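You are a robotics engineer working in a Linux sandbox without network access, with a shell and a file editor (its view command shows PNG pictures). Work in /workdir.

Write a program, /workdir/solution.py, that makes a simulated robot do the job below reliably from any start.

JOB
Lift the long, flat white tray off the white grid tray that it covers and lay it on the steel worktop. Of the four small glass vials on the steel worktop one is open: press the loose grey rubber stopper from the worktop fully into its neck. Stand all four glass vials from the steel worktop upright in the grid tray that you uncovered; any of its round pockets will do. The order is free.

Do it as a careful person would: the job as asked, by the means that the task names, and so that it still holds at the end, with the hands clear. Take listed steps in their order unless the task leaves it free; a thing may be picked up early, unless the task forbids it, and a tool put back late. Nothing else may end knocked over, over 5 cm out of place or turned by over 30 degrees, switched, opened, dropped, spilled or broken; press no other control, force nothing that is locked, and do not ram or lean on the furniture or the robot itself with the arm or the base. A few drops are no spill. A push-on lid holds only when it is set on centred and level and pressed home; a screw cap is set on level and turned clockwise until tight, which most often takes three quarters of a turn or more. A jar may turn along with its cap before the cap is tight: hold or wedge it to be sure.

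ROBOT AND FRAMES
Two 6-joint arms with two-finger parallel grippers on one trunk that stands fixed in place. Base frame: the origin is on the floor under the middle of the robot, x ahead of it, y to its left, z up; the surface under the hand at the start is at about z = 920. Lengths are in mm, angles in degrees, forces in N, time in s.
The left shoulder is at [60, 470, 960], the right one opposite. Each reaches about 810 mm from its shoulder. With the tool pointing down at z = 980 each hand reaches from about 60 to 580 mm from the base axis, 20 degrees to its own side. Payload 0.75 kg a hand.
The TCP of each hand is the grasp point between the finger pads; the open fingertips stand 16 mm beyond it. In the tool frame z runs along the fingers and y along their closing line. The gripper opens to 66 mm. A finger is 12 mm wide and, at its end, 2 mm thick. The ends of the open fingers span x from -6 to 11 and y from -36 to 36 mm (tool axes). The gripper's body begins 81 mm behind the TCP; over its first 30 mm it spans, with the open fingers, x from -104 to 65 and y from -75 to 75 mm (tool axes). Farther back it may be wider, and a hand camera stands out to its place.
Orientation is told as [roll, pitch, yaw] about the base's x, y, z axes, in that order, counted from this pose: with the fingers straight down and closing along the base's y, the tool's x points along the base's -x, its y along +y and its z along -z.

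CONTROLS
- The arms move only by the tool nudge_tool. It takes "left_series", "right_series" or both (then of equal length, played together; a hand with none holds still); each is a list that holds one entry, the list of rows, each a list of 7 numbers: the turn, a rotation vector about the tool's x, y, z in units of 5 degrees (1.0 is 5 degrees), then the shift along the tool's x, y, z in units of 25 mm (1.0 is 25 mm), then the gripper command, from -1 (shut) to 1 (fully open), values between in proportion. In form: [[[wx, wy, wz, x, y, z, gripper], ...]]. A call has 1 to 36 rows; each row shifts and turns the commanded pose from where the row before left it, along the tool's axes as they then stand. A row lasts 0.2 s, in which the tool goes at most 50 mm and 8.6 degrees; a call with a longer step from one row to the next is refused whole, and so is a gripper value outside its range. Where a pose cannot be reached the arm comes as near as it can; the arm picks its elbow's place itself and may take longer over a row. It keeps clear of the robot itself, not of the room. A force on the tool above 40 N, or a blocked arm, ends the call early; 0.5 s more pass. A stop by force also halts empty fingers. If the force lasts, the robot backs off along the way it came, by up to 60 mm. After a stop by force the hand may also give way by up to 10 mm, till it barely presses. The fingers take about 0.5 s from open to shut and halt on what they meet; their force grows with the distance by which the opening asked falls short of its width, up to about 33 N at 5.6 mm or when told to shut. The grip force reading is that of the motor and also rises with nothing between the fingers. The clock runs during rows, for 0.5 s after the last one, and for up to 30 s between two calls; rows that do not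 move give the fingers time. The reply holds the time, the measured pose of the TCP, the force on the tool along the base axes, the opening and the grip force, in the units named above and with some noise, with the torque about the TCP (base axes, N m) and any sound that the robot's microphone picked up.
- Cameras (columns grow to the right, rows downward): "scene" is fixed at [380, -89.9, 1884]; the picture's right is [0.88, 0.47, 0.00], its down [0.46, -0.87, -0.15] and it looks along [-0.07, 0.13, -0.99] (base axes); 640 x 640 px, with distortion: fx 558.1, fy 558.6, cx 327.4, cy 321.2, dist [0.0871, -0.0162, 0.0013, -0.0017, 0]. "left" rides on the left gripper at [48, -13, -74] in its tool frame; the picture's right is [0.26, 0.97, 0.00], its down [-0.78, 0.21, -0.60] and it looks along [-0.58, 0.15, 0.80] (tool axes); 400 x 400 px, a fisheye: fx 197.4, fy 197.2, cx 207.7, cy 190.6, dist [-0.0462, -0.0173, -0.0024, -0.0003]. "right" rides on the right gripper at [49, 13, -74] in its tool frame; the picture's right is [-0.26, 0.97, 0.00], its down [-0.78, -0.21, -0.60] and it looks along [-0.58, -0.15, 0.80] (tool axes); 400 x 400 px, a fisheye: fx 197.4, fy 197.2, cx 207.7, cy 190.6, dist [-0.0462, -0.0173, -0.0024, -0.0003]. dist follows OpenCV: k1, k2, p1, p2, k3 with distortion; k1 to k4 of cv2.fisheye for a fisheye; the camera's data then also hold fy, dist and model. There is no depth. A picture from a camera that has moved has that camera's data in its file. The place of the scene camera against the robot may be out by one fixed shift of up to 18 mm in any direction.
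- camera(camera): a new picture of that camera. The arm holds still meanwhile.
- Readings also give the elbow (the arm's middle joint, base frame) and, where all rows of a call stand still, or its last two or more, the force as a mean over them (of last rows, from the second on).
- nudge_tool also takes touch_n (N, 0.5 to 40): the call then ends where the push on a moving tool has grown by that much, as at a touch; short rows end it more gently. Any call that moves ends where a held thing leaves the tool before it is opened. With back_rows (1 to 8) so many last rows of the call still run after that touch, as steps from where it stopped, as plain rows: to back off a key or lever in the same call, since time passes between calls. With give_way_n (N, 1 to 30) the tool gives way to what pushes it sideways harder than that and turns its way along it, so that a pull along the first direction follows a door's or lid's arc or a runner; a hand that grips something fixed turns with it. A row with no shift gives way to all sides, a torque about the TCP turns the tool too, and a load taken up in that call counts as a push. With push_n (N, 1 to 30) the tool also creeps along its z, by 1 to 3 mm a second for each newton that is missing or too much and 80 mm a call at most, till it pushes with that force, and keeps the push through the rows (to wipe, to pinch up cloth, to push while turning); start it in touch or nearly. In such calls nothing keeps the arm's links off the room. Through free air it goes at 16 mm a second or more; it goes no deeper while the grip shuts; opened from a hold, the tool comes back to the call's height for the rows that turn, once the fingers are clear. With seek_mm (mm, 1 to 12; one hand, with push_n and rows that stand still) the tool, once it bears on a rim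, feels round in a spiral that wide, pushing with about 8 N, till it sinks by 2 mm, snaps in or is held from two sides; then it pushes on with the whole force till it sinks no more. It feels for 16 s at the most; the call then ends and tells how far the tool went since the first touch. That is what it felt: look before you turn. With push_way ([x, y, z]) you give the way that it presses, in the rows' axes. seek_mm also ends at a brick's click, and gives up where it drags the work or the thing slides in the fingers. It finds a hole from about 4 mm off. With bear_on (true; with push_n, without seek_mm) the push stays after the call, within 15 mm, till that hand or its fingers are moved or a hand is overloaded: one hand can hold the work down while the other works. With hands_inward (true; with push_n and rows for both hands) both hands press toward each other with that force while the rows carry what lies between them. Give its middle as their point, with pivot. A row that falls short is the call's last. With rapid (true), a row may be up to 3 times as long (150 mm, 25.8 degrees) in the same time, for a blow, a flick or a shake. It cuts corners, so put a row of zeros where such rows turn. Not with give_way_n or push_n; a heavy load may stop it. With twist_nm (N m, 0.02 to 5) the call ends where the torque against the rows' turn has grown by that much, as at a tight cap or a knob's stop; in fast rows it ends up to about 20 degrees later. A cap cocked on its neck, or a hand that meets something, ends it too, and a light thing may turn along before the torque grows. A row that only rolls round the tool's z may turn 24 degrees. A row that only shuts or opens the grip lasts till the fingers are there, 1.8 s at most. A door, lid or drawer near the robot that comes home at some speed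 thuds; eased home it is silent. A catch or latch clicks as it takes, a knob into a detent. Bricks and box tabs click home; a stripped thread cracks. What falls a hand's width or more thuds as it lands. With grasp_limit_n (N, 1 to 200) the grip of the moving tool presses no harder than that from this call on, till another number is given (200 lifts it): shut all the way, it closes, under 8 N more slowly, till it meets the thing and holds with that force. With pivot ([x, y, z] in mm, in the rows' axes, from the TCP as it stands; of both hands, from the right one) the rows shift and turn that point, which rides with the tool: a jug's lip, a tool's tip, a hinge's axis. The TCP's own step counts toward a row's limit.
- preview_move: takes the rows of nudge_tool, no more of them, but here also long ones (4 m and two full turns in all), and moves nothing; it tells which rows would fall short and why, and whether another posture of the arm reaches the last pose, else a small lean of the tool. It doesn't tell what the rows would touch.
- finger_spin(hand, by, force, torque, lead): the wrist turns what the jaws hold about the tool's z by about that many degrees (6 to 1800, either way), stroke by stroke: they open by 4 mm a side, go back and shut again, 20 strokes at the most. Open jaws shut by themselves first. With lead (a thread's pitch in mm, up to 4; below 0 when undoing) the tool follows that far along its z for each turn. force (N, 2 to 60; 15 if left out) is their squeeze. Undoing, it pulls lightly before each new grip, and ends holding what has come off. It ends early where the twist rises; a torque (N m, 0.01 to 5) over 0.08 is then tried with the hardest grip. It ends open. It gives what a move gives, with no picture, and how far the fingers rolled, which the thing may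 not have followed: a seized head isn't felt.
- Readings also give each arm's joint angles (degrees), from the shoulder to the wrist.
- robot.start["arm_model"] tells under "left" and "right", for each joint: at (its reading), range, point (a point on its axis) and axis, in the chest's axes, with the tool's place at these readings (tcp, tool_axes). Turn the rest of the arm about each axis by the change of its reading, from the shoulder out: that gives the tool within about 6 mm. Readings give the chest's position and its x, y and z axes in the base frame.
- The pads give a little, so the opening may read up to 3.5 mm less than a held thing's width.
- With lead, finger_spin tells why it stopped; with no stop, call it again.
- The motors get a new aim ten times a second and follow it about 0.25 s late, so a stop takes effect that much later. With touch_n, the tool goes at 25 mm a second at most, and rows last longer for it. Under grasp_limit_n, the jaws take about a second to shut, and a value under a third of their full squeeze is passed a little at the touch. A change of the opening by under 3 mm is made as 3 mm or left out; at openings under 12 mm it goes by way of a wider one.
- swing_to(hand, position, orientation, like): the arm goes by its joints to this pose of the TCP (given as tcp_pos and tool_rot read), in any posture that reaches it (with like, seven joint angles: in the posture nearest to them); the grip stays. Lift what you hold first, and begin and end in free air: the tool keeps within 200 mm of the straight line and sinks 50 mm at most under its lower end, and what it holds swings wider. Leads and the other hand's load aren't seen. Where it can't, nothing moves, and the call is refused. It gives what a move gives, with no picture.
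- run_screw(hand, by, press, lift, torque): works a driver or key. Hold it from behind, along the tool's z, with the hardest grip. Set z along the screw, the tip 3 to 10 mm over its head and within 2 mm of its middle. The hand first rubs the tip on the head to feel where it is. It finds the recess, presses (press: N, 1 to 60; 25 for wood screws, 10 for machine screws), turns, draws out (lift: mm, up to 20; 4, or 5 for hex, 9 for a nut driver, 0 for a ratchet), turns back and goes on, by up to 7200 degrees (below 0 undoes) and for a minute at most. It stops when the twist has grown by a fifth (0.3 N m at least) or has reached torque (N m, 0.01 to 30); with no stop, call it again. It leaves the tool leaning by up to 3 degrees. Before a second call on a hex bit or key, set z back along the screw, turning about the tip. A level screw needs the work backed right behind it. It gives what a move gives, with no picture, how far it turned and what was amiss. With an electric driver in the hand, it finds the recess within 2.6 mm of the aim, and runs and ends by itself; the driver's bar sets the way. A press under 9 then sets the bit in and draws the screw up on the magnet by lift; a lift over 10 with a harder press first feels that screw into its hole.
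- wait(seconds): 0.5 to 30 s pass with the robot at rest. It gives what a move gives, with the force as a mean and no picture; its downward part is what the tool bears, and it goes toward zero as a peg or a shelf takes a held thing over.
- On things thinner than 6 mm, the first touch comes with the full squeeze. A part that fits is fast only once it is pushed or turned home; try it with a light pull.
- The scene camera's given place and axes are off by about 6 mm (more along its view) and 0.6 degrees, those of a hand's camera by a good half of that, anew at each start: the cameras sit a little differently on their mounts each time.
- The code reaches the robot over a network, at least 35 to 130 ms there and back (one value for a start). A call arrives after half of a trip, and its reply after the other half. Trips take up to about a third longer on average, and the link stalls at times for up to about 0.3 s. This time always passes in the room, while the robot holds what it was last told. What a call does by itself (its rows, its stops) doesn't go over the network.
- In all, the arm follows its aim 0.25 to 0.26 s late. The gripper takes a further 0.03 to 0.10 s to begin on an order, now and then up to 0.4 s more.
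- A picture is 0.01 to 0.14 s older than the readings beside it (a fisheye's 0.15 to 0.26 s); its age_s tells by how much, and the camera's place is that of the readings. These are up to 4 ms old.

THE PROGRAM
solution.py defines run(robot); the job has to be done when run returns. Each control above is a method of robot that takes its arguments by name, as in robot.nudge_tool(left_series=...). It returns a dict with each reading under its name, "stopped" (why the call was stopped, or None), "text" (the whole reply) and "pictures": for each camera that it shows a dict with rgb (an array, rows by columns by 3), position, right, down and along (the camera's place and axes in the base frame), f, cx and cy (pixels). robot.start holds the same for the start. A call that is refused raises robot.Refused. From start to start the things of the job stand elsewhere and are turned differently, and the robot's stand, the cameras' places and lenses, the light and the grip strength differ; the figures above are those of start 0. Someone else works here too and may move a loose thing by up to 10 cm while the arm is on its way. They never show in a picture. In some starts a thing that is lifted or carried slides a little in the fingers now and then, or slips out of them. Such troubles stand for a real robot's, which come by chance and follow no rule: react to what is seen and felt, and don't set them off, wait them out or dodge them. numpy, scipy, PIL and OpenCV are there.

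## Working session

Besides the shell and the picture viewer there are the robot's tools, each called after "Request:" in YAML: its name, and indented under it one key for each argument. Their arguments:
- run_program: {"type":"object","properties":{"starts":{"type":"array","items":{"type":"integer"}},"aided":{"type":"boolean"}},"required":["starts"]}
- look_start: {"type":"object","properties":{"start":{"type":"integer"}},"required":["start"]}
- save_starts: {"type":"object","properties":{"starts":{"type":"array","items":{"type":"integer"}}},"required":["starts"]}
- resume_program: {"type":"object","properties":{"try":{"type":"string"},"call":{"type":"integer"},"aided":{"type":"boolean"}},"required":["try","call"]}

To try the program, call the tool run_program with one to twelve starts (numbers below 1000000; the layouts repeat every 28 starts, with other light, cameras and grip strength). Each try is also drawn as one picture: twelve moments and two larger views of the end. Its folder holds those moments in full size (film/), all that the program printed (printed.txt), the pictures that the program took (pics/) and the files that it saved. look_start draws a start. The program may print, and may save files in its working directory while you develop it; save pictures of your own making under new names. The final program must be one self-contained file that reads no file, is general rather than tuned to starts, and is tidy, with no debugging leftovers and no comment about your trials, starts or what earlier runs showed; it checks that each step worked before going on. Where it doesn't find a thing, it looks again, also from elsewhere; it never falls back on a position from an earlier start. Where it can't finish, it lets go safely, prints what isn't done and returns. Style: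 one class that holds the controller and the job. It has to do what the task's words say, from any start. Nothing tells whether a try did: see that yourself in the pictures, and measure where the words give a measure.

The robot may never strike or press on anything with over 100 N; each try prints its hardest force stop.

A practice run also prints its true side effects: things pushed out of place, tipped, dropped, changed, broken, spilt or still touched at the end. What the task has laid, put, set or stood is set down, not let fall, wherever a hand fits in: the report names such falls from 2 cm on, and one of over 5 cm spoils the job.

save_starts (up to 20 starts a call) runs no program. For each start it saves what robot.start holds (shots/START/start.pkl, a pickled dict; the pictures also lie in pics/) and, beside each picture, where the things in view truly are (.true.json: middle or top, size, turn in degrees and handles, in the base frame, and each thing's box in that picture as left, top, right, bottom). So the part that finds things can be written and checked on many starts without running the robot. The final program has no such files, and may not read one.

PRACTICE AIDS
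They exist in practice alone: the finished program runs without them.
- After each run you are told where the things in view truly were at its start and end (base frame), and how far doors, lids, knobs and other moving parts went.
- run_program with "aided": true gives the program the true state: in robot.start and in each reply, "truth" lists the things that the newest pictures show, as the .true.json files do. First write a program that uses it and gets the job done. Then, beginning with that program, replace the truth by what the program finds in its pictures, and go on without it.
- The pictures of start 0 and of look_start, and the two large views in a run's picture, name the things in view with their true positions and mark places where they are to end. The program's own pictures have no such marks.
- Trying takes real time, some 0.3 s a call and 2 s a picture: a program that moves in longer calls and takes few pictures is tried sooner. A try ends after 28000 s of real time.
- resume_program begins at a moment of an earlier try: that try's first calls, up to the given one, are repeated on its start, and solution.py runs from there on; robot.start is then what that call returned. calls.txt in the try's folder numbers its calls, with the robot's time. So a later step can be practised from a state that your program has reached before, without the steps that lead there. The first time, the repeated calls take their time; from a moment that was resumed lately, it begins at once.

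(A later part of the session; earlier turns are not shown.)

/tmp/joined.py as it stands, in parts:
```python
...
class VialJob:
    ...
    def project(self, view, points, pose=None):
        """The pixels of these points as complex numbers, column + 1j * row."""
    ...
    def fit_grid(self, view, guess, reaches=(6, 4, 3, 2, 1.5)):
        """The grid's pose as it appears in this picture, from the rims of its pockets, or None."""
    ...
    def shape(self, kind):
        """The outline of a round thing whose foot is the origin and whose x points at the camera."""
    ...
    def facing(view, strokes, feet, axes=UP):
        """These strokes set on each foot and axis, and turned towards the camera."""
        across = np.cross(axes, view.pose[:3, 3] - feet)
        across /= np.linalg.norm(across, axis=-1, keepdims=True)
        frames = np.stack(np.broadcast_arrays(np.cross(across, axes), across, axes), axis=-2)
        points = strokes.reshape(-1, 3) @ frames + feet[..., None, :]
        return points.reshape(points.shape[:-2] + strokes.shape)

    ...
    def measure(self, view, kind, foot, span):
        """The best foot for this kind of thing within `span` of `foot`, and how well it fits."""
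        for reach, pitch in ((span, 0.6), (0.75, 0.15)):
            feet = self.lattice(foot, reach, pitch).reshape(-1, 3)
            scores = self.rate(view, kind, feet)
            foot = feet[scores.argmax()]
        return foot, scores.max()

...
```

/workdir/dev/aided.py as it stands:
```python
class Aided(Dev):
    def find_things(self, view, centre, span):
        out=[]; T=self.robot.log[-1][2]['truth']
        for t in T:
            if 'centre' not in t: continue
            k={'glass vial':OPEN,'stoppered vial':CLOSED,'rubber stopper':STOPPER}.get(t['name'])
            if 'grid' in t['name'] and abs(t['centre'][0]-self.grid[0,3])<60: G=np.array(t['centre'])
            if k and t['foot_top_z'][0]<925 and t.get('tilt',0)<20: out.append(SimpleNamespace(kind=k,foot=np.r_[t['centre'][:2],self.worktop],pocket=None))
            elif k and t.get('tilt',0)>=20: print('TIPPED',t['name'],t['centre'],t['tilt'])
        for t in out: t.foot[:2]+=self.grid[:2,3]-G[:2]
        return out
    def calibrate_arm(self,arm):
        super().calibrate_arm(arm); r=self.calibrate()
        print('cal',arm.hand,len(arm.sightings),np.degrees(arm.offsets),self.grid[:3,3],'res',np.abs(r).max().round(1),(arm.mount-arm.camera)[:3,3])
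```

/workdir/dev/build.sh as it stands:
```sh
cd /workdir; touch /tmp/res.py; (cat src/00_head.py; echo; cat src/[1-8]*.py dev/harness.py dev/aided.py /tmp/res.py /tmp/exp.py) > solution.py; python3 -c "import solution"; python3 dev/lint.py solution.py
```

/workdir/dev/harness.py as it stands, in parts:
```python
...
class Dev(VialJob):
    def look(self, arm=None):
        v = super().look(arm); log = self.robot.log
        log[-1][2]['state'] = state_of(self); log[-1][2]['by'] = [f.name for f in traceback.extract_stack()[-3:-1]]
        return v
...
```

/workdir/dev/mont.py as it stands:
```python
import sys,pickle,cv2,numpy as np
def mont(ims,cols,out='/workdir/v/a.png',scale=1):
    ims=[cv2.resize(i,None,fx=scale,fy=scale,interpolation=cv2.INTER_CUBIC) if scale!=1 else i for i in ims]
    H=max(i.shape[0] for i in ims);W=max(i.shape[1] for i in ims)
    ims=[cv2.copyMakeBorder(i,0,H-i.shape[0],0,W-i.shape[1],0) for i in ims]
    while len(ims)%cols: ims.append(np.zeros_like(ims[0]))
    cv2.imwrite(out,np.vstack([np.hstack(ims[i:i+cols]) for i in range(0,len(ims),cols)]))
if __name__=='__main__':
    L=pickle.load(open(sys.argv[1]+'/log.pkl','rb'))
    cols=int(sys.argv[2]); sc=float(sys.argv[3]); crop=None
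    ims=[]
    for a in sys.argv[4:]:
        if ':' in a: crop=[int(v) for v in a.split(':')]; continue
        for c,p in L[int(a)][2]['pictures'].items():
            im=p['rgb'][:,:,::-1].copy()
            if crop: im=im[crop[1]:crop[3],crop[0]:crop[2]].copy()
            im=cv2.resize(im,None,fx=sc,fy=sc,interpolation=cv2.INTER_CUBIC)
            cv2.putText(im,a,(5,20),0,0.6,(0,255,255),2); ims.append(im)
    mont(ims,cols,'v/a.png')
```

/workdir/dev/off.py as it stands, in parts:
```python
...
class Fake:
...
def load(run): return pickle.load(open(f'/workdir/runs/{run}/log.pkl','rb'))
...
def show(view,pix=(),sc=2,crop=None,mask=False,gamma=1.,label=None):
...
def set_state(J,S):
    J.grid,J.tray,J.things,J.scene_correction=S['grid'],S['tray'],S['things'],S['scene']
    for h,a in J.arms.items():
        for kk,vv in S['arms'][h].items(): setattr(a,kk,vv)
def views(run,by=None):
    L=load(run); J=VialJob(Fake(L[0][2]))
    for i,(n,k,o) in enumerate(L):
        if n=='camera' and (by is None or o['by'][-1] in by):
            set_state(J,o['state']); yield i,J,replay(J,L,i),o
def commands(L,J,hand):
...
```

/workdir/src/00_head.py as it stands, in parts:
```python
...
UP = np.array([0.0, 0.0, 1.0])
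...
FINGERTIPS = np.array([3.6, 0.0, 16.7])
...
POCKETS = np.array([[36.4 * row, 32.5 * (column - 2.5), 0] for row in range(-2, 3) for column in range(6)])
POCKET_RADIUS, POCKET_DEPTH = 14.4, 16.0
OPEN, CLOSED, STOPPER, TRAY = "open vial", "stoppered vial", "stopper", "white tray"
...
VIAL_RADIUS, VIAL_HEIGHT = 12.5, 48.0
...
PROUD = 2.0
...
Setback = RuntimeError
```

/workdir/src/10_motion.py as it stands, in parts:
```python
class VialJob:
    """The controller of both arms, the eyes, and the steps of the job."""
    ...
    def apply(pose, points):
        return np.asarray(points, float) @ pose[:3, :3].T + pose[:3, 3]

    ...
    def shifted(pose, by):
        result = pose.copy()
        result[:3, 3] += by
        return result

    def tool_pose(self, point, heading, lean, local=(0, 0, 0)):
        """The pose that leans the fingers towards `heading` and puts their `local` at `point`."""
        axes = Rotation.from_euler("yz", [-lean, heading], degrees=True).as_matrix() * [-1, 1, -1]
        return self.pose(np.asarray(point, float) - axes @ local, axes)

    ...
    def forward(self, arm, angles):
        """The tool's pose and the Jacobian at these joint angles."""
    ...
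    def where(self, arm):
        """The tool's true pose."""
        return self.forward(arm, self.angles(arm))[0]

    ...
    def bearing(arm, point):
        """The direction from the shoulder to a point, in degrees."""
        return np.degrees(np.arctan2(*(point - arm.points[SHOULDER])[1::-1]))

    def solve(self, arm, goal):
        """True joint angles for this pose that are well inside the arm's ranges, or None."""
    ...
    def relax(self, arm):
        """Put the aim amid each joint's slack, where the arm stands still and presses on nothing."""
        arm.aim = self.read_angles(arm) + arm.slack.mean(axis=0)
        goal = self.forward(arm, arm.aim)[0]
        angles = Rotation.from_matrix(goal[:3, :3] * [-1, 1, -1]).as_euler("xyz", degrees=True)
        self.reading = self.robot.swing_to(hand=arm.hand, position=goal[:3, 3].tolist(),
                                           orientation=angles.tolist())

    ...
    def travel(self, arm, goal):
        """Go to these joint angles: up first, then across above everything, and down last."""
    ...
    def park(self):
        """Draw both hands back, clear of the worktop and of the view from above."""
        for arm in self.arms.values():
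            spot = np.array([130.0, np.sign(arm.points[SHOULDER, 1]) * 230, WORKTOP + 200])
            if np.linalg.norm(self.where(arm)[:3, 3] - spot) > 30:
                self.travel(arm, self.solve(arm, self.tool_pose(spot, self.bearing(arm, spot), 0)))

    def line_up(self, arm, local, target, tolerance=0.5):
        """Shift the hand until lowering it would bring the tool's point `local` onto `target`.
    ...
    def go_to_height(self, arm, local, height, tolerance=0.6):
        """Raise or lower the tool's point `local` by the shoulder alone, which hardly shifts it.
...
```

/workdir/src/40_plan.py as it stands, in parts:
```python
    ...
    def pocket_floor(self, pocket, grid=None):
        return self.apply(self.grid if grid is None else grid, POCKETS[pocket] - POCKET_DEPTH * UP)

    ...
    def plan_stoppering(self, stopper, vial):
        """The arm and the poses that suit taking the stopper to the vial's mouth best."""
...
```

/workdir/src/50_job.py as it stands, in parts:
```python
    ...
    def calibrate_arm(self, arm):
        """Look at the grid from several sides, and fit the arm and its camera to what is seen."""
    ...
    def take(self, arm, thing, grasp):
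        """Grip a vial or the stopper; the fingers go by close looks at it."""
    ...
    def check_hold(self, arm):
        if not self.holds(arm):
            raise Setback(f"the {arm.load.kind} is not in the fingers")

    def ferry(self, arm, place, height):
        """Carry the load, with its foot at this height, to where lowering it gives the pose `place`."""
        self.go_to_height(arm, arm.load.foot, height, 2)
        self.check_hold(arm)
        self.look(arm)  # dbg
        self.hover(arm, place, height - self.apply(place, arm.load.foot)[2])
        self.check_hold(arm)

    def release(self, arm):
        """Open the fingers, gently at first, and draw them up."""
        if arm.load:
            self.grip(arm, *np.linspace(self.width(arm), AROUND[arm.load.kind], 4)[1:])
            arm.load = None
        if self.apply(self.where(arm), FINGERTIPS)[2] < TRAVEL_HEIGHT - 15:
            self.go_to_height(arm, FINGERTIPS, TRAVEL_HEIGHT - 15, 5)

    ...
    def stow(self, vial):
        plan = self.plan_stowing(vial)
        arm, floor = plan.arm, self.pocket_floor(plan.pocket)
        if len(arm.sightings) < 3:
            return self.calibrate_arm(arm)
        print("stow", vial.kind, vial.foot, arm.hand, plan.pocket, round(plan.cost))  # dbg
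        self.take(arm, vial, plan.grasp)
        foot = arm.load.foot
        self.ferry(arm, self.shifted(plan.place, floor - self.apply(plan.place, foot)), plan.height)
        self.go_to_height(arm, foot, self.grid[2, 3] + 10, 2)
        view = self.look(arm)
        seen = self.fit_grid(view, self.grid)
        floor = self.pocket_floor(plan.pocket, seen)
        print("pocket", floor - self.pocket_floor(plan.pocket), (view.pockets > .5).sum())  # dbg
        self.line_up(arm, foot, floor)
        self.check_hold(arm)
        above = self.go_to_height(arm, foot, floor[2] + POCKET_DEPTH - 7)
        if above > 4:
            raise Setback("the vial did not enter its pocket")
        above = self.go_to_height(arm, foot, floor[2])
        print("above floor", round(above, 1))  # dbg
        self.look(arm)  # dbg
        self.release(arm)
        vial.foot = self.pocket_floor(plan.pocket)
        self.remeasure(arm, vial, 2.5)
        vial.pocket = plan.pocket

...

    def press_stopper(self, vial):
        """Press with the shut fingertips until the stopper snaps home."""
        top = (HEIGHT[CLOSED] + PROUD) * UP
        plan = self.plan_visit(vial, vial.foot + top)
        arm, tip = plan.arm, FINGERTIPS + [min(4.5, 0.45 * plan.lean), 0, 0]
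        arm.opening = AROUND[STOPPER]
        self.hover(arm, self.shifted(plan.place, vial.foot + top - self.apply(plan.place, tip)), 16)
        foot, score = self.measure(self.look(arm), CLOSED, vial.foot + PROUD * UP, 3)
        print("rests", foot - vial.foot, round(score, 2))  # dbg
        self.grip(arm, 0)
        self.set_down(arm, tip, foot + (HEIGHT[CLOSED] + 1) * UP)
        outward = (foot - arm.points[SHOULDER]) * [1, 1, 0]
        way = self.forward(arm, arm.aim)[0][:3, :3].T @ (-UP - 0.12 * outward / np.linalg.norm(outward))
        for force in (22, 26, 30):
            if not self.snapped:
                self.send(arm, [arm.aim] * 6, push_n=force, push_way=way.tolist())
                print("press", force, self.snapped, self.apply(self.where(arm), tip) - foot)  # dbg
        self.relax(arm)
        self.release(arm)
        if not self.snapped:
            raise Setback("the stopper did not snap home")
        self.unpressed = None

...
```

```bash
cd /workdir; cat > /tmp/a.py <<'E'
exec(open('/workdir/dev/off.py').read())
L=load('021_start1'); J=VialJob(Fake(L[0][2]))
idx=[i for i,(n,k,o) in enumerate(L) if n=='camera' and o['by'][-1]=='stow']
print(idx)
cm={i:(q,c) for i,k,o,q,c in commands(L,J,'right')}
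a=J.arms['right']
for i0,foot in ((idx[6],[13.84,0,40.13]),(idx[7],[15.05,0,40.4]),(idx[8],[14.86,0,39.5])):
    set_state(J,L[i0][2]['state']); fl=J.pocket_floor(24); out=np.r_[(fl-a.points[1])[:2],0]; out/=np.linalg.norm(out); B=np.array([out,np.cross(UP,out),UP])
    T=[t for t in L[i0][2]['truth'] if t['name']=='stoppered vial' and t['centre'][2]>960]; print([(t['centre'],t['tilt']) for t in T])
    for i in range(i0-3,i0+12):
        n,k,o=L[i]
        if i in cm:
            q,c=cm[i]; p=J.apply(J.forward(a,np.radians(q)+a.offsets)[0],foot); print(i,n[:5],len(k.get('right_series',[[]])[0]),B@(p-fl),(c-q)[[0,1,2,4]])
        if n=='camera' and i>i0: break
E
python3 /tmp/a.py
```

```text
[94, 104, 126, 135, 157, 165, 186, 226, 261, 273]
[([503.0, -28.0, 982.0], 3)]
183 nudge 10 [-256.6   -52.68   27.8 ] [ 0.08 -1.92  0.07 -0.37]
185 nudge 26 [  0.48   2.69  27.1 ] [-0.13 -1.87  0.82 -1.14]
187 nudge 9 [ 1.35 -0.13 27.8 ] [ 0.06 -1.8   0.72 -0.82]
188 nudge 9 [-1.62  1.02 25.42] [ 0.04 -1.81  0.54 -0.49]
189 nudge 9 [-0.32 -0.18 26.51] [ 0.04 -1.86  0.74 -0.63]
190 nudge 9 [-0.47 -0.52 25.81] [ 0.06 -1.81  0.53 -0.58]
191 nudge 9 [  0.04   0.17  26.51] [ 0.05 -1.85  0.69 -0.73]
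192 nudge 6 [  0.66   0.27  15.93] [ 0.05 -0.26  0.88 -0.72]
193 nudge 3 [  1.08   0.41  15.83] [ 0.04  0.27  1.07 -0.79]
194 nudge 3 [  2.8    0.28  16.22] [ 0.07  0.64  1.56 -0.81]
195 nudge 3 [  3.37   0.2   16.22] [ 0.08  1.27  1.62 -0.72]
[([503.0, -29.0, 979.0], 2)]
223 nudge 10 [-259.1   -51.89   30.57] [ 0.04 -1.42 -0.29 -0.17]
225 nudge 26 [-0.25  2.59 24.11] [-0.22 -1.45 -0.52 -0.26]
227 nudge 9 [ 3.07 -0.4  25.58] [-0.08 -1.53 -0.36  0.05]
228 nudge 9 [  1.05   0.39  24.6 ] [-0.09 -1.49 -0.45 -0.12]
229 nudge 6 [  2.48   0.47  16.01] [-0.09  0.04 -0.56  0.39]
230 nudge 3 [  2.75   0.4   15.92] [-0.08  0.54 -0.23  0.14]
231 nudge 3 [  3.4    0.4   16.11] [-0.08  1.15 -0.1   0.18]
[([503.0, -30.0, 979.0], 2)]
259 nudge 26 [-0.95  2.2  23.21] [-0.14 -1.38 -0.54 -0.53]
260 nudge 3 [  0.36   1.01  24.29] [-0.04 -2.16 -0.56 -0.17]
262 nudge 9 [ 2.08 -0.36 25.58] [-0.17 -2.22 -0.32 -0.3 ]
263 nudge 9 [  1.37   0.16  25.28] [-0.13 -2.12 -0.53 -0.14]
264 nudge 7 [  1.68   0.26  12.93] [-0.13 -0.2  -0.38 -0.16]
265 nudge 2 [  1.68   0.2   12.53] [-0.12  0.07 -0.23 -0.3 ]
266 nudge 2 [  1.9    0.19  12.53] [-0.12  0.46 -0.34 -0.13]
267 nudge 2 [ 1.35  0.1   0.8 ] [-0.09 -0.37 -0.16 -0.35]
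268 nudge 2 [ 1.86  0.09  0.69] [-0.09 -0.15 -0.15 -0.22]
269 nudge 2 [ 2.29 -0.12  0.68] [-0.06 -0.08 -0.15 -0.1 ]
270 nudge 2 [ 2.51 -0.12  0.68] [-0.07  0.04 -0.27  0.06]
271 nudge 2 [ 2.29 -0.12  0.78] [-0.07  0.08 -0.14 -0.12]
272 nudge 2 [ 2.29 -0.12  0.78] [-0.07  0.16 -0.14 -0.12]
```

```bash
cd /workdir; cat > /tmp/a.py <<'E'
exec(open('/workdir/dev/off.py').read())
for i,J,v,o in views(sys.argv[1],['close_on','ferry','stow','insert_stopper']):
    T=[t for t in o['truth'] if 'centre' in t]; G=[t for t in T if t['name']=='side grid tray']
    tip=J.apply(v.tool,FINGERTIPS)
    c=[t for t in T if 'vial' in t['name'] or (t['name']=='rubber stopper' and v.opening<18)]
    t=min(c,key=lambda t:np.linalg.norm(np.array(t['centre'])-tip))
    up=v.tool[2,:3]
    print(i,o['by'][-1][:6],t['name'][:9],t['centre'],t['tilt'],'lean %.1f roll %.1f'%(np.degrees(np.arctan2(-up[0],-up[2])),np.degrees(np.arcsin(up[1]))),'dz %.1f'%(tip[2]-t['centre'][2]),v.opening)
E
python3 /tmp/a.py 021_start1 | tail -32
```

```text
36 close_ rubber st [330.0, -150.0, 925.0] 0 lean 0.1 roll 5.7 dz 34.8 10.4
39 ferry rubber st [330.0, -150.0, 925.0] 0 lean 1.4 roll 6.3 dz 48.1 10.4
89 close_ glass via [522.0, -283.0, 944.0] 0 lean -0.6 roll 0.1 dz -0.4 20.6
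92 ferry glass via [523.0, -283.0, 985.0] 5 lean 4.3 roll -0.0 dz -0.3 20.6
94 stow glass via [357.0, -30.0, 980.0] 3 lean 2.6 roll 0.2 dz 1.4 20.5
104 stow glass via [358.0, -30.0, 956.0] 0 lean -0.0 roll 0.1 dz 0.8 20.5
121 close_ stoppered [521.0, -150.0, 944.0] 0 lean 9.7 roll 0.0 dz -0.4 20.4
124 ferry stoppered [520.0, -150.0, 986.0] 4 lean 13.8 roll 0.1 dz -0.6 20.4
126 stow stoppered [431.0, -30.0, 981.0] 3 lean 12.3 roll -0.0 dz 0.3 20.4
135 stow stoppered [431.0, -31.0, 956.0] 0 lean 9.7 roll 0.1 dz 0.1 20.4
152 close_ stoppered [530.0, 250.0, 944.0] 0 lean 0.0 roll 0.1 dz 0.8 19.7
155 ferry stoppered [530.0, 250.0, 984.0] 4 lean 4.4 roll 0.1 dz 0.9 19.7
157 stow stoppered [429.0, 131.0, 983.0] 3 lean 2.8 roll 0.1 dz -0.7 19.7
165 stow stoppered [429.0, 132.0, 957.0] 0 lean -0.2 roll 0.1 dz -0.9 19.6
182 close_ stoppered [361.0, -251.0, 944.0] 0 lean 24.5 roll -0.0 dz 1.2 20.0
184 ferry stoppered [361.0, -250.0, 984.0] 6 lean 30.7 roll 0.3 dz 0.7 20.0
186 stow stoppered [503.0, -28.0, 982.0] 3 lean 27.1 roll 0.0 dz 2.1 20.0
202 ferry stoppered [506.0, -27.0, 988.0] 1 lean 28.0 roll 0.0 dz 2.1 20.0
222 close_ stoppered [358.0, -252.0, 944.0] 0 lean 25.2 roll -0.0 dz 1.9 20.0
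224 ferry stoppered [358.0, -251.0, 987.0] 7 lean 31.8 roll 0.1 dz 1.3 19.9
226 stow stoppered [503.0, -29.0, 979.0] 2 lean 27.2 roll 0.1 dz 2.9 19.9
237 ferry stoppered [506.0, -28.0, 986.0] 3 lean 28.4 roll 0.0 dz 2.3 19.9
256 close_ stoppered [359.0, -252.0, 944.0] 1 lean 25.2 roll -0.1 dz 1.1 20.0
258 ferry stoppered [359.0, -252.0, 985.0] 6 lean 31.6 roll 0.1 dz 1.4 20.0
261 stow stoppered [503.0, -30.0, 979.0] 2 lean 27.3 roll 0.1 dz 2.2 20.0
273 stow stoppered [505.0, -30.0, 956.0] 1 lean 25.5 roll 0.1 dz 1.5 20.0
292 close_ rubber st [330.0, -150.0, 926.0] 0 lean -0.0 roll -0.0 dz -2.3 16.0
295 ferry rubber st [330.0, -150.0, 1003.0] 11 lean 10.7 roll 0.1 dz -1.5 16.0
304 insert rubber st [360.0, -29.0, 982.0] 0 lean -0.2 roll 0.1 dz -1.8 17.4
```

```bash
cd /workdir; python3 - <<'E'
p='src/10_motion.py'; s=open(p).read()
s=s.replace('''                self.travel(arm, self.solve(arm, self.tool_pose(spot, self.bearing(arm, spot), 0)))
''','''                self.travel(arm, self.solve(arm, self.tool_pose(spot, self.bearing(arm, spot), 0)))
                self.relax(arm)
''')
open(p,'w').write(s)
p='src/50_job.py'; s=open(p).read()
s=s.replace('''    def release(self, arm):''','''    def insert(self, arm, mouth, depth):
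        """Lower the load's foot into a hole. Where it lands on the rim, try nearer and farther."""
        ahead = self.where(arm)[:3, 0] * [-1, -1, 0]
        for shift in (0, -2.4, 2.4, -4.8, 4.8):
            self.go_to_height(arm, arm.load.foot, mouth[2] + 8, 2)
            self.check_hold(arm)
            self.line_up(arm, arm.load.foot, mouth + shift * ahead / np.linalg.norm(ahead))
            above = self.go_to_height(arm, arm.load.foot, mouth[2] - depth)
            print("insert", shift, round(depth, 1), round(above, 1), self.apply(self.where(arm), arm.load.foot) - mouth)  # dbg
            self.look(arm)  # dbg
            self.check_hold(arm)
            if above < depth / 2:
                return
            arm.load.foot -= max(0, above - depth) * self.where(arm)[2, :3]
        raise Setback(f"the {arm.load.kind} did not go in")

    def release(self, arm):''')
a=s.index("        self.go_to_height(arm, foot, self.grid[2, 3] + 10, 2)"); b=s.index("    def press_stopper")
s=s[:a]+'''        floor = self.look_at_pocket(arm, plan.pocket)[1]
        self.insert(arm, floor + POCKET_DEPTH * UP, POCKET_DEPTH / 2)
        above = self.go_to_height(arm, foot, floor[2])
        print("above floor", round(above, 1))  # dbg
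        self.release(arm)
        view, floor = self.look_at_pocket(arm, plan.pocket)
        foot, score = self.measure(view, vial.kind, floor, 2)
        print("stowed", foot - floor, round(score, 2))  # dbg
        if score < 0.35:
            raise Setback("the vial does not stand in its pocket")
        vial.pocket, vial.foot = plan.pocket, self.pocket_floor(plan.pocket)

    def look_at_pocket(self, arm, pocket):
        """A hand's picture, and the middle of the pocket's floor by the pockets that it shows."""
        view = self.look(arm)
        floor = self.pocket_floor(pocket, self.fit_grid(view, self.grid))
        print("pocket", floor - self.pocket_floor(pocket), (view.pockets > .5).sum())  # dbg
        return view, floor

    def insert_stopper(self, stopper, vial):
        plan = self.plan_stoppering(stopper, vial)
        arm, lip = plan.arm, vial.foot + VIAL_HEIGHT * UP
        if len(arm.sightings) < 3:
            return self.calibrate_arm(arm)
        print("stopper", stopper.foot, arm.hand, round(plan.cost))  # dbg
        self.take(arm, stopper, plan.grasp)
        self.ferry(arm, self.shifted(plan.place, lip - self.apply(plan.place, arm.load.foot)), lip[2] + 24)
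        view, floor = self.look_at_pocket(arm, vial.pocket)
        foot, score = self.measure(view, OPEN, floor, 2)
        print("vial", foot - floor, round(score, 2))  # dbg
        if score < 0.3:
            raise Setback("the open vial is not in its pocket")
        self.insert(arm, foot + VIAL_HEIGHT * UP, (plan.place[:3, :3] @ (FINGERTIPS - arm.load.foot))[2])
        self.release(arm)
        vial.kind = CLOSED
        self.unpressed = vial

'''+s[b:]
s=s.replace('''        foot, score = self.measure(self.look(arm), CLOSED, vial.foot + PROUD * UP, 3)
        print("rests", foot - vial.foot, round(score, 2))  # dbg
''','''        view, floor = self.look_at_pocket(arm, vial.pocket)
        foot, score = self.measure(view, CLOSED, floor + PROUD * UP, 2.5)
        print("rests", foot - floor, round(score, 2))  # dbg
''')
open(p,'w').write(s)
E
sh dev/build.sh
```

```text
(no output)
```

Request:
run_program:
  starts: [8,14,10,19,5,12]
  aided: true

```text
start 8: the program ran to its end; ended at 808 s after 471 calls; force stops 0; side effects: none; picture: runs/022_start8/film.png
truly, at the start (base frame, mm): flat white tray middle [430.0, 150.0, 957.0], turned -90.0 degrees; steel worktop top [426.0, 297.0, 920.0], turned -90.0 degrees; glass vial middle [449.0, -41.0, 944.0], turned 58.0 degrees; side grid tray middle [430.0, 150.0, 934.0], turned -90.0 degrees; stoppered vial middle [530.0, 350.0, 944.0], turned -90.0 degrees; stoppered vial middle [520.0, -50.0, 944.0], turned -90.0 degrees; stoppered vial middle [360.0, -150.0, 944.0], turned -90.0 degrees; rubber stopper middle [360.0, -150.0, 966.0], turned -90.0 degrees; rubber stopper middle [330.0, -50.0, 925.0], turned -90.0 degrees; rubber stopper middle [530.0, 350.0, 966.0], turned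 -90.0 degrees; rubber stopper middle [520.0, -50.0, 966.0], turned -90.0 degrees; lane stop peg middle [670.0, 455.0, 928.0], slid to 0.0 (shut 0.0, open 25.0)
truly, at the end (base frame, mm): flat white tray middle [360.0, 590.0, 929.0], turned -90.0 degrees; steel worktop top [426.0, 297.0, 920.0], turned -90.0 degrees; glass vial middle [339.0, 87.0, 956.0], turned 65.0 degrees; side grid tray middle [420.0, 159.0, 934.0], turned -96.0 degrees; stoppered vial middle [502.0, 232.0, 956.0], turned -95.0 degrees; stoppered vial middle [515.0, -52.0, 944.0], turned -71.0 degrees; stoppered vial middle [360.0, -150.0, 944.0], turned -90.0 degrees; rubber stopper middle [515.0, -52.0, 966.0], turned -71.0 degrees; rubber stopper middle [360.0, -150.0, 966.0], turned -90.0 degrees; rubber stopper middle [330.0, -50.0, 925.0], turned -90.0 degrees; central grid tray middle [766.0, -26.0, 934.0], turned -90.0 degrees; rubber stopper middle [502.0, 232.0, 978.0], turned -95.0 degrees; left grid tray middle [766.0, 196.0, 934.0], turned -90.0 degrees
truly, parts that move: lane stop peg slides from 0 (shut) to 25 (open) mm: 0 at the start, 0 to 0 on the way, 0 at the end; doser plunger slides from 0 (shut) to 20 (open) mm: -0 at the start, -0 to -0 on the way, -0 at the end
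Setback: the vial does not stand in its pocket
Setback: the stoppered vial did not go in
Setback: the stoppered vial did not go in
Setback: the stoppered vial did not go in
Setback: the stoppered vial did not go in

start 14: the program ran to its end; ended at 567 s after 315 calls; force stops 0; side effects: sample vial tipped; picture: runs/022_start14/film.png
truly, at the start (base frame, mm): flat white tray middle [530.0, 50.0, 957.0], turned -90.0 degrees; steel worktop top [526.0, 197.0, 920.0], turned -90.0 degrees; glass vial middle [567.0, -298.0, 944.0], turned 68.0 degrees; side grid tray middle [530.0, 50.0, 934.0], turned -90.0 degrees; stoppered vial middle [630.0, 250.0, 944.0], turned -90.0 degrees; stoppered vial middle [620.0, -150.0, 944.0], turned -90.0 degrees; stoppered vial middle [460.0, -250.0, 944.0], turned -90.0 degrees; rubber stopper middle [460.0, -250.0, 966.0], turned -90.0 degrees; rubber stopper middle [430.0, -150.0, 925.0], turned -90.0 degrees; rubber stopper middle [620.0, -150.0, 966.0], turned -90.0 degrees; doser plunger middle [625.0, 750.0, 1138.0], slid to -0.0 (shut 0.0, open 20.0); digital scale middle [480.0, 970.0, 929.0], turned -90.0 degrees
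truly, at the end (base frame, mm): flat white tray middle [452.0, 470.0, 929.0], turned -90.0 degrees; steel worktop top [526.0, 197.0, 920.0], turned -90.0 degrees; glass vial middle [454.0, -15.0, 956.0], turned 112.0 degrees; side grid tray middle [531.0, 61.0, 934.0], turned -93.0 degrees; stoppered vial middle [534.0, 142.0, 956.0], turned -108.0 degrees; stoppered vial middle [527.0, -20.0, 956.0], turned -74.0 degrees; stoppered vial middle [450.0, -70.0, 931.0], turned 168.0 degrees; rubber stopper middle [430.0, -150.0, 925.0], turned -90.0 degrees; rubber stopper middle [452.0, -92.0, 930.0], turned 168.0 degrees; rubber stopper middle [534.0, 142.0, 978.0], turned -108.0 degrees
truly, parts that move: doser plunger slides from 0 (shut) to 20 (open) mm: -0 at the start, -0 to -0 on the way, -0 at the end; lane stop peg slides from 0 (shut) to 25 (open) mm: 0 at the start, 0 to 0 on the way, 0 at the end; infeed switch turns from 0 (shut) to 60 (open) degrees: 0 at the start, 0 to 0 on the way, 0 at the end; main switch turns from 0 (shut) to 60 (open) degrees: 60 at the start, 60 to 60 on the way, 60 at the end; outfeed switch turns from 0 (shut) to 60 (open) degrees: 0 at the start, 0 to 0 on the way, 0 at the end; fill button slides from 0 (shut) to 4 (open) mm: -0 at the start, -0 to -0 on the way, -0 at the end
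Setback: the vial does not stand in its pocket
Setback: the stoppered vial did not go in
Setback: the vial does not stand in its pocket
TIPPED stoppered vial [450.0, -70.0, 931.0] 93
TIPPED rubber stopper [452.0, -92.0, 930.0] 93

start 10: the program ran to its end; ended at 439 s after 244 calls; force stops 0; side effects: none; picture: runs/022_start10/film.png
truly, at the start (base frame, mm): flat white tray middle [430.0, -50.0, 957.0], turned -90.0 degrees; steel worktop top [426.0, 97.0, 920.0], turned -90.0 degrees; glass vial middle [438.0, -255.0, 944.0], turned -97.0 degrees; side grid tray middle [430.0, -50.0, 934.0], turned -90.0 degrees; stoppered vial middle [530.0, 150.0, 944.0], turned -90.0 degrees; stoppered vial middle [520.0, -250.0, 944.0], turned -90.0 degrees; stoppered vial middle [360.0, -350.0, 944.0], turned -90.0 degrees; rubber stopper middle [360.0, -350.0, 966.0], turned -90.0 degrees; rubber stopper middle [330.0, -250.0, 925.0], turned -90.0 degrees; rubber stopper middle [520.0, -250.0, 966.0], turned -90.0 degrees; rubber stopper middle [530.0, 150.0, 966.0], turned -90.0 degrees
truly, at the end (base frame, mm): flat white tray middle [356.0, 351.0, 929.0], turned -90.0 degrees; steel worktop top [426.0, 97.0, 920.0], turned -90.0 degrees; glass vial middle [430.0, -131.0, 956.0], turned -84.0 degrees; side grid tray middle [430.0, -50.0, 934.0], turned -90.0 degrees; stoppered vial middle [392.0, 31.0, 956.0], turned -109.0 degrees; stoppered vial middle [503.0, -132.0, 956.0], turned -77.0 degrees; stoppered vial middle [357.0, -132.0, 956.0], turned -63.0 degrees; rubber stopper middle [357.0, -132.0, 978.0], turned -63.0 degrees; rubber stopper middle [430.0, -131.0, 978.0], turned -93.0 degrees; rubber stopper middle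 [392.0, 31.0, 978.0], turned -109.0 degrees; rubber stopper middle [503.0, -132.0, 978.0], turned -77.0 degrees
truly, parts that move: lane stop peg slides from 0 (shut) to 25 (open) mm: 0 at the start, 0 to 0 on the way, 0 at the end; main switch turns from 0 (shut) to 60 (open) degrees: 60 at the start, 60 to 60 on the way, 60 at the end

start 19: the program ran to its end; ended at 450 s after 255 calls; force stops 0; side effects: none; picture: runs/022_start19/film.png
truly, at the start (base frame, mm): flat white tray middle [480.0, 0.0, 957.0], turned -90.0 degrees; steel worktop top [477.0, 147.0, 920.0], turned -90.0 degrees; glass vial middle [426.0, -201.0, 944.0], turned 1.0 degrees; side grid tray middle [480.0, 0.0, 934.0], turned -90.0 degrees; stoppered vial middle [580.0, 200.0, 944.0], turned -90.0 degrees; stoppered vial middle [570.0, -200.0, 944.0], turned -90.0 degrees; stoppered vial middle [410.0, -300.0, 944.0], turned -90.0 degrees; rubber stopper middle [410.0, -300.0, 966.0], turned -90.0 degrees; rubber stopper middle [380.0, -200.0, 925.0], turned -90.0 degrees; rubber stopper middle [570.0, -200.0, 966.0], turned -90.0 degrees; rubber stopper middle [580.0, 200.0, 966.0], turned -90.0 degrees
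truly, at the end (base frame, mm): flat white tray middle [409.0, 461.0, 929.0], turned -91.0 degrees; steel worktop top [477.0, 147.0, 920.0], turned -90.0 degrees; glass vial middle [407.0, -80.0, 956.0], turned 31.0 degrees; side grid tray middle [480.0, 0.0, 934.0], turned -90.0 degrees; stoppered vial middle [481.0, 82.0, 956.0], turned -106.0 degrees; stoppered vial middle [480.0, -81.0, 956.0], turned -74.0 degrees; stoppered vial middle [554.0, -80.0, 956.0], turned -76.0 degrees; rubber stopper middle [407.0, -80.0, 978.0], turned -84.0 degrees; rubber stopper middle [481.0, 82.0, 978.0], turned -106.0 degrees; rubber stopper middle [480.0, -81.0, 978.0], turned -74.0 degrees
truly, parts that move: lane stop peg slides from 0 (shut) to 25 (open) mm: 0 at the start, 0 to 0 on the way, 0 at the end; infeed switch turns from 0 (shut) to 60 (open) degrees: 0 at the start, 0 to 0 on the way, 0 at the end; main switch turns from 0 (shut) to 60 (open) degrees: 60 at the start, 60 to 60 on the way, 60 at the end
Setback: the white tray is not in the fingers

start 5: the program ran to its end; ended at 348 s after 200 calls; force stops 0; side effects: none; picture: runs/022_start5/film.png
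truly, at the start (base frame, mm): flat white tray middle [430.0, 50.0, 957.0], turned -90.0 degrees; steel worktop top [427.0, 197.0, 920.0], turned -90.0 degrees; glass vial middle [317.0, -113.0, 944.0], turned 100.0 degrees; side grid tray middle [430.0, 50.0, 934.0], turned -90.0 degrees; stoppered vial middle [530.0, 250.0, 944.0], turned -90.0 degrees; stoppered vial middle [520.0, -150.0, 944.0], turned -90.0 degrees; stoppered vial middle [360.0, -250.0, 944.0], turned -90.0 degrees; rubber stopper middle [360.0, -250.0, 966.0], turned -90.0 degrees; rubber stopper middle [330.0, -150.0, 925.0], turned -90.0 degrees; rubber stopper middle [520.0, -150.0, 966.0], turned -90.0 degrees; rubber stopper middle [530.0, 250.0, 966.0], turned -90.0 degrees
truly, at the end (base frame, mm): flat white tray middle [360.0, 451.0, 929.0], turned -90.0 degrees; steel worktop top [427.0, 197.0, 920.0], turned -90.0 degrees; glass vial middle [358.0, -31.0, 956.0], turned 109.0 degrees; side grid tray middle [430.0, 50.0, 934.0], turned -90.0 degrees; stoppered vial middle [431.0, 131.0, 956.0], turned -108.0 degrees; stoppered vial middle [393.0, -32.0, 956.0], turned -71.0 degrees; stoppered vial middle [466.0, -32.0, 956.0], turned -78.0 degrees; rubber stopper middle [330.0, -150.0, 925.0], turned -90.0 degrees; rubber stopper middle [431.0, 131.0, 978.0], turned -108.0 degrees; rubber stopper middle [393.0, -32.0, 978.0], turned -71.0 degrees; rubber stopper middle [466.0, -32.0, 978.0], turned -78.0 degrees
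truly, parts that move: lane stop peg slides from 0 (shut) to 25 (open) mm: 0 at the start, 0 to 0 on the way, 0 at the end
Setback: the vial does not stand in its pocket

start 12: the program ran to its end; ended at 464 s after 273 calls; force stops 0; side effects: none; picture: runs/022_start12/film.png
truly, at the start (base frame, mm): flat white tray middle [430.0, 50.0, 957.0], turned -90.0 degrees; steel worktop top [426.0, 197.0, 920.0], turned -90.0 degrees; glass vial middle [444.0, -212.0, 944.0], turned 69.0 degrees; side grid tray middle [430.0, 50.0, 934.0], turned -90.0 degrees; stoppered vial middle [530.0, 250.0, 944.0], turned -90.0 degrees; stoppered vial middle [520.0, -150.0, 944.0], turned -90.0 degrees; stoppered vial middle [360.0, -250.0, 944.0], turned -90.0 degrees; rubber stopper middle [360.0, -250.0, 966.0], turned -90.0 degrees; rubber stopper middle [330.0, -150.0, 925.0], turned -90.0 degrees; rubber stopper middle [520.0, -150.0, 966.0], turned -90.0 degrees; rubber stopper middle [530.0, 250.0, 966.0], turned -90.0 degrees
truly, at the end (base frame, mm): flat white tray middle [360.0, 510.0, 929.0], turned -90.0 degrees; steel worktop top [426.0, 197.0, 920.0], turned -90.0 degrees; glass vial middle [358.0, -30.0, 956.0], turned 92.0 degrees; side grid tray middle [430.0, 50.0, 934.0], turned -90.0 degrees; stoppered vial middle [430.0, 131.0, 956.0], turned -108.0 degrees; stoppered vial middle [429.0, -32.0, 956.0], turned -75.0 degrees; stoppered vial middle [503.0, -32.0, 956.0], turned -81.0 degrees; rubber stopper middle [358.0, -30.0, 978.0], turned -81.0 degrees; rubber stopper middle [430.0, 131.0, 978.0], turned -108.0 degrees; rubber stopper middle [429.0, -32.0, 978.0], turned -75.0 degrees
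truly, parts that move: lane stop peg slides from 0 (shut) to 25 (open) mm: 0 at the start, 0 to 0 on the way, 0 at the end; digital scale tare button slides from 0 (shut) to 2 (open) mm: -0 at the start, -0 to -0 on the way, -0 at the end; infeed switch turns from 0 (shut) to 60 (open) degrees: 0 at the start, 0 to 0 on the way, 0 at the end; main switch turns from 0 (shut) to 60 (open) degrees: 60 at the start, 60 to 60 on the way, 60 at the end
```

```bash
cd /workdir; cat > dev/story.py <<'E'
import sys,pickle,numpy as np
for run in sys.argv[1:]:
    L=pickle.load(open(f'/workdir/runs/{run}/log.pkl','rb')); last={}; print('==',run)
    for i,(n,k,o) in enumerate(L):
        if 'text' in o:
            x=[l for l in o['text'].split('\n') if not l.startswith(('left','right','chest','time'))]
            if n!='camera' and i and (x or o.get('stopped')): print(i,n,x,o.get('stopped'))
        if n in('camera','start') and 'truth' in o:
            for t in o['truth']:
                if t['name'] in('side grid tray',)+(('flat white tray',) if i<70 else ()):
                    v=(t['centre'],t['yaw'],t.get('tilt'))
                    if last.get(t['name'])!=v: print(i,o.get('by'),t['name'][:9],v); last[t['name']]=v
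E
python3 dev/story.py 022_start8 022_start14 022_start19; head -24 runs/022_start8/out.txt | cut -c1-130
```

```text
== 022_start8
0 None flat whit ([430.0, 150.0, 957.0], -90.0, 0)
0 None side grid ([430.0, 150.0, 934.0], -90.0, 0)
39 ['uncover_grid', 'close_on'] flat whit ([429.0, 150.0, 957.0], -90.0, 0)
42 ['uncover_grid', 'ferry'] flat whit ([427.0, 152.0, 1000.0], -90.0, 7)
45 ['step', 'uncover_grid'] flat whit ([357.0, 589.0, 1009.0], -89.0, 16)
48 ['step', 'uncover_grid'] flat whit ([359.0, 590.0, 931.0], -90.0, 3)
54 ['survey', 'locate_grid'] flat whit ([360.0, 590.0, 929.0], -90.0, 0)
129 ['stow', 'look_at_pocket'] side grid ([428.0, 152.0, 934.0], -91.0, 0)
140 ['stow', 'insert'] side grid ([420.0, 159.0, 934.0], -96.0, 0)
== 022_start14
0 None flat whit ([530.0, 50.0, 957.0], -90.0, 0)
0 None side grid ([530.0, 50.0, 934.0], -90.0, 0)
36 ['uncover_grid', 'close_on'] flat whit ([528.0, 50.0, 957.0], -90.0, 0)
40 ['uncover_grid', 'ferry'] flat whit ([527.0, 50.0, 977.0], -90.0, 2)
42 ['step', 'uncover_grid'] flat whit ([452.0, 471.0, 979.0], -90.0, 8)
45 ['step', 'uncover_grid'] flat whit ([453.0, 470.0, 930.0], -90.0, 2)
50 ['survey', 'locate_grid'] flat whit ([452.0, 470.0, 929.0], -90.0, 0)
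183 ['stow', 'look_at_pocket'] side grid ([531.0, 55.0, 934.0], -91.0, 0)
191 ['stow', 'insert'] side grid ([530.0, 60.0, 934.0], -93.0, 0)
271 ['stow', 'insert'] side grid ([531.0, 61.0, 934.0], -93.0, 0)
== 022_start19
0 None flat whit ([480.0, 0.0, 957.0], -90.0, 0)
0 None side grid ([480.0, 0.0, 934.0], -90.0, 0)
38 ['experiment', 'work'] flat whit ([474.0, 0.0, 957.0], -90.0, 0)
56 ['uncover_grid', 'close_on'] flat whit ([473.0, 0.0, 957.0], -90.0, 0)
59 ['uncover_grid', 'ferry'] flat whit ([473.0, 1.0, 972.0], -90.0, 2)
62 ['step', 'uncover_grid'] flat whit ([408.0, 460.0, 977.0], -90.0, 8)
65 ['step', 'uncover_grid'] flat whit ([408.0, 461.0, 930.0], -91.0, 1)
249 nudge_tool ['heard: snap'] None
tray [ 441.5   149.12  948.  ] 0.8206722697310815 12
cal left 5 [-0.   -0.12  0.11  1.03 -1.94 -0.07] [ 434.43  146.61  947.8 ] res 1.1 [-0.65 -1.01 -0.74]
tray [ 434.43  146.61  947.8 ] 0.8237316112110975 12
tray check [ 0.  -2.5  0. ] 0.39
tray check [-0.8 -2.5  0. ] 0.34
tray check [ 0.  -3.3  0. ] 0.32
width 10.5 [  3.59 -41.54  31.16]
tray above 0.08481900433253031 [ 368.33  587.21  919.8 ] 0.011070749005362394
cal right 5 [-1.48 -0.01 -0.19  2.78  0.13  1.7 ] [ 436.62  149.65  947.86] res 1.7 [ 2.02 -0.87 -2.92]
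stow open vial [455.62 -41.35 919.86] right 0 36
measured open vial [-1.05  0.    0.  ] 0.7
measured open vial [-1.65 -1.2   0.  ] 0.63
measured open vial [ 1.05  0.9   0.  ] 0.69
width 20.4 [ 15.     0.45  39.48]
pocket [-0.01  0.43 -0.12] 13
insert 0 8.0 -1.9 [ 0.22 -0.27 -9.9 ]
above floor -0.1
pocket [-0.25  0.74  0.02] 20
stowed [ 1.5   1.65  0.  ] 0.28
Setback: the vial does not stand in its pocket
stow stoppered vial [526.62 -50.35 919.86] right 0 37
measured stoppered vial [-1.95 -1.35  0.  ] 0.92
measured stoppered vial [ 2.4   1.95  0.  ] 0.94
measured stoppered vial [-2.4 -2.4  0. ] 0.79
```

```bash
cd /workdir; head -14 runs/022_start19/out.txt | cut -c1-130; grep -h -E "^(tray check)" runs/022_*/out.txt | awk '{printf "%s ", $NF}'; echo; grep -h -E "^(stowed|vial|rests)" runs/022_*/out.txt | awk '{printf "%s:%s ", $1,$NF}'; echo;  grep -h -E "^insert" runs/022_start{10,19,5,12}/out.txt | cut -c8-60 | paste - - ; cat > /tmp/a.py <<'E'
exec(open('/workdir/dev/off.py').read())
ims=[]
for run in ('022_start8','022_start14','022_start5','022_start10'):
    n=0
    for i,J,v,o in views(run,['look_at_pocket']):
        n+=1
        if n==2:
            g=J.fit_grid(v,J.grid); tip=J.apply(v.tool,FINGERTIPS); p=int(np.argmin(np.linalg.norm(J.apply(g,POCKETS)[:,:2]-tip[:2],axis=1)))
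            f,s=J.measure(v,OPEN,J.pocket_floor(p,g),2); c=J.project(v,f+24*UP)
            cr=(c.real-45,c.imag-45,c.real+45,c.imag+45)
            ims+=[show(v,sc=4,crop=cr,label=f'{run} {s:.2f}'),show(v,[J.project(v,J.facing(v,J.shape(OPEN),f).mean(1))],sc=4,crop=cr)]
mont(ims,4)
E
python3 /tmp/a.py
```

```text
tray [ 490.49   12.95  948.  ] 0.8210075969479635 12
cal left 3 [ 0.   -0.11 -0.06 -0.99  0.46 -2.05] [ 481.85    3.5   948.2 ] res 1.0 [ 0.97 -0.23  3.28]
tray [ 481.85    3.5   948.2 ] 0.8177950595634352 12
tray check [ 0.  -4.2  0. ] 0.45
tray check [-7.4 -5.   0. ] 0.4
tray check [ 0.  -7.4  0. ] 0.36
width 21.1 [  6.41  41.38  29.07]
Setback: the white tray is not in the fingers
tray [ 476.05    4.3   948.2 ] 0.812004678606437 12
tray check [ 0.  -5.8  0. ] 0.46
tray check [ 0.  -6.6  0. ] 0.41
tray check [ 0.   1.7  0. ] 0.37
width 10.6 [  9.47  40.76  32.72]
tray above -0.349282309950695 [ 410.39  463.28  920.2 ] 0.017471025774087528
0.38 0.37 0.32 0.47 0.42 0.39 0.39 0.36 0.37 0.45 0.4 0.36 0.46 0.41 0.37 0.43 0.41 0.39 0.39 0.34 0.32 
stowed:0.46 stowed:0.67 stowed:0.53 stowed:0.65 vial:0.37 rests:0.74 stowed:0.52 stowed:0.47 stowed:0.76 stowed:0.63 vial:0.33 rests:0.67 stowed:0.3 stowed:0.58 stowed:0.5 stowed:0.06 stowed:0.54 stowed:0.46 stowed:0.52 stowed:0.61 vial:0.39 rests:0.67 stowed:0.33 stowed:0.53 stowed:0.76 stowed:0.45 stowed:0.28 stowed:0.86 
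0 8.0 -1.8 [ 0.55 -0.27 -9.83]	0 8.0 -2.9 [ -0.45  -0.54 -10.89]
0 8.0 -0.2 [-0.39 -0.86 -8.21]	0 8.0 -1.3 [-0.26 -0.36 -9.28]
0 3.7 0.3 [ 0.06  0.27 -3.35]	0 8.0 -2.8 [  0.52   0.33 -10.79]
0 8.0 0.3 [ 0.1  -0.08 -7.67]	0 8.0 -1.3 [ 0.07  0.44 -9.34]
0 8.0 0.3 [ 0.93  1.22 -7.68]	0 4.4 0.2 [ 0.72  0.17 -4.16]
0 8.0 -1.8 [ 0.5  -0.08 -9.81]	0 8.0 0.1 [ 1.11  0.49 -7.92]
0 8.0 -0.6 [ 1.1  -0.06 -8.57]	0 8.0 -3.5 [ -0.34  -0.97 -11.47]
0 8.0 -4.1 [  0.16   0.17 -12.07]	0 8.0 -0.5 [-0.03 -0.21 -8.52]
0 8.0 -3.3 [ -0.15   0.12 -11.27]	0 8.0 0.3 [-0.36 -0.81 -7.66]
0 3.4 1.7 [ 0.04  0.02 -1.66]	-2.4 3.4 1.8 [-1.37 -1.28 -1.64]
2.4 3.4 0.2 [ 1.42  3.35 -3.21]	
```

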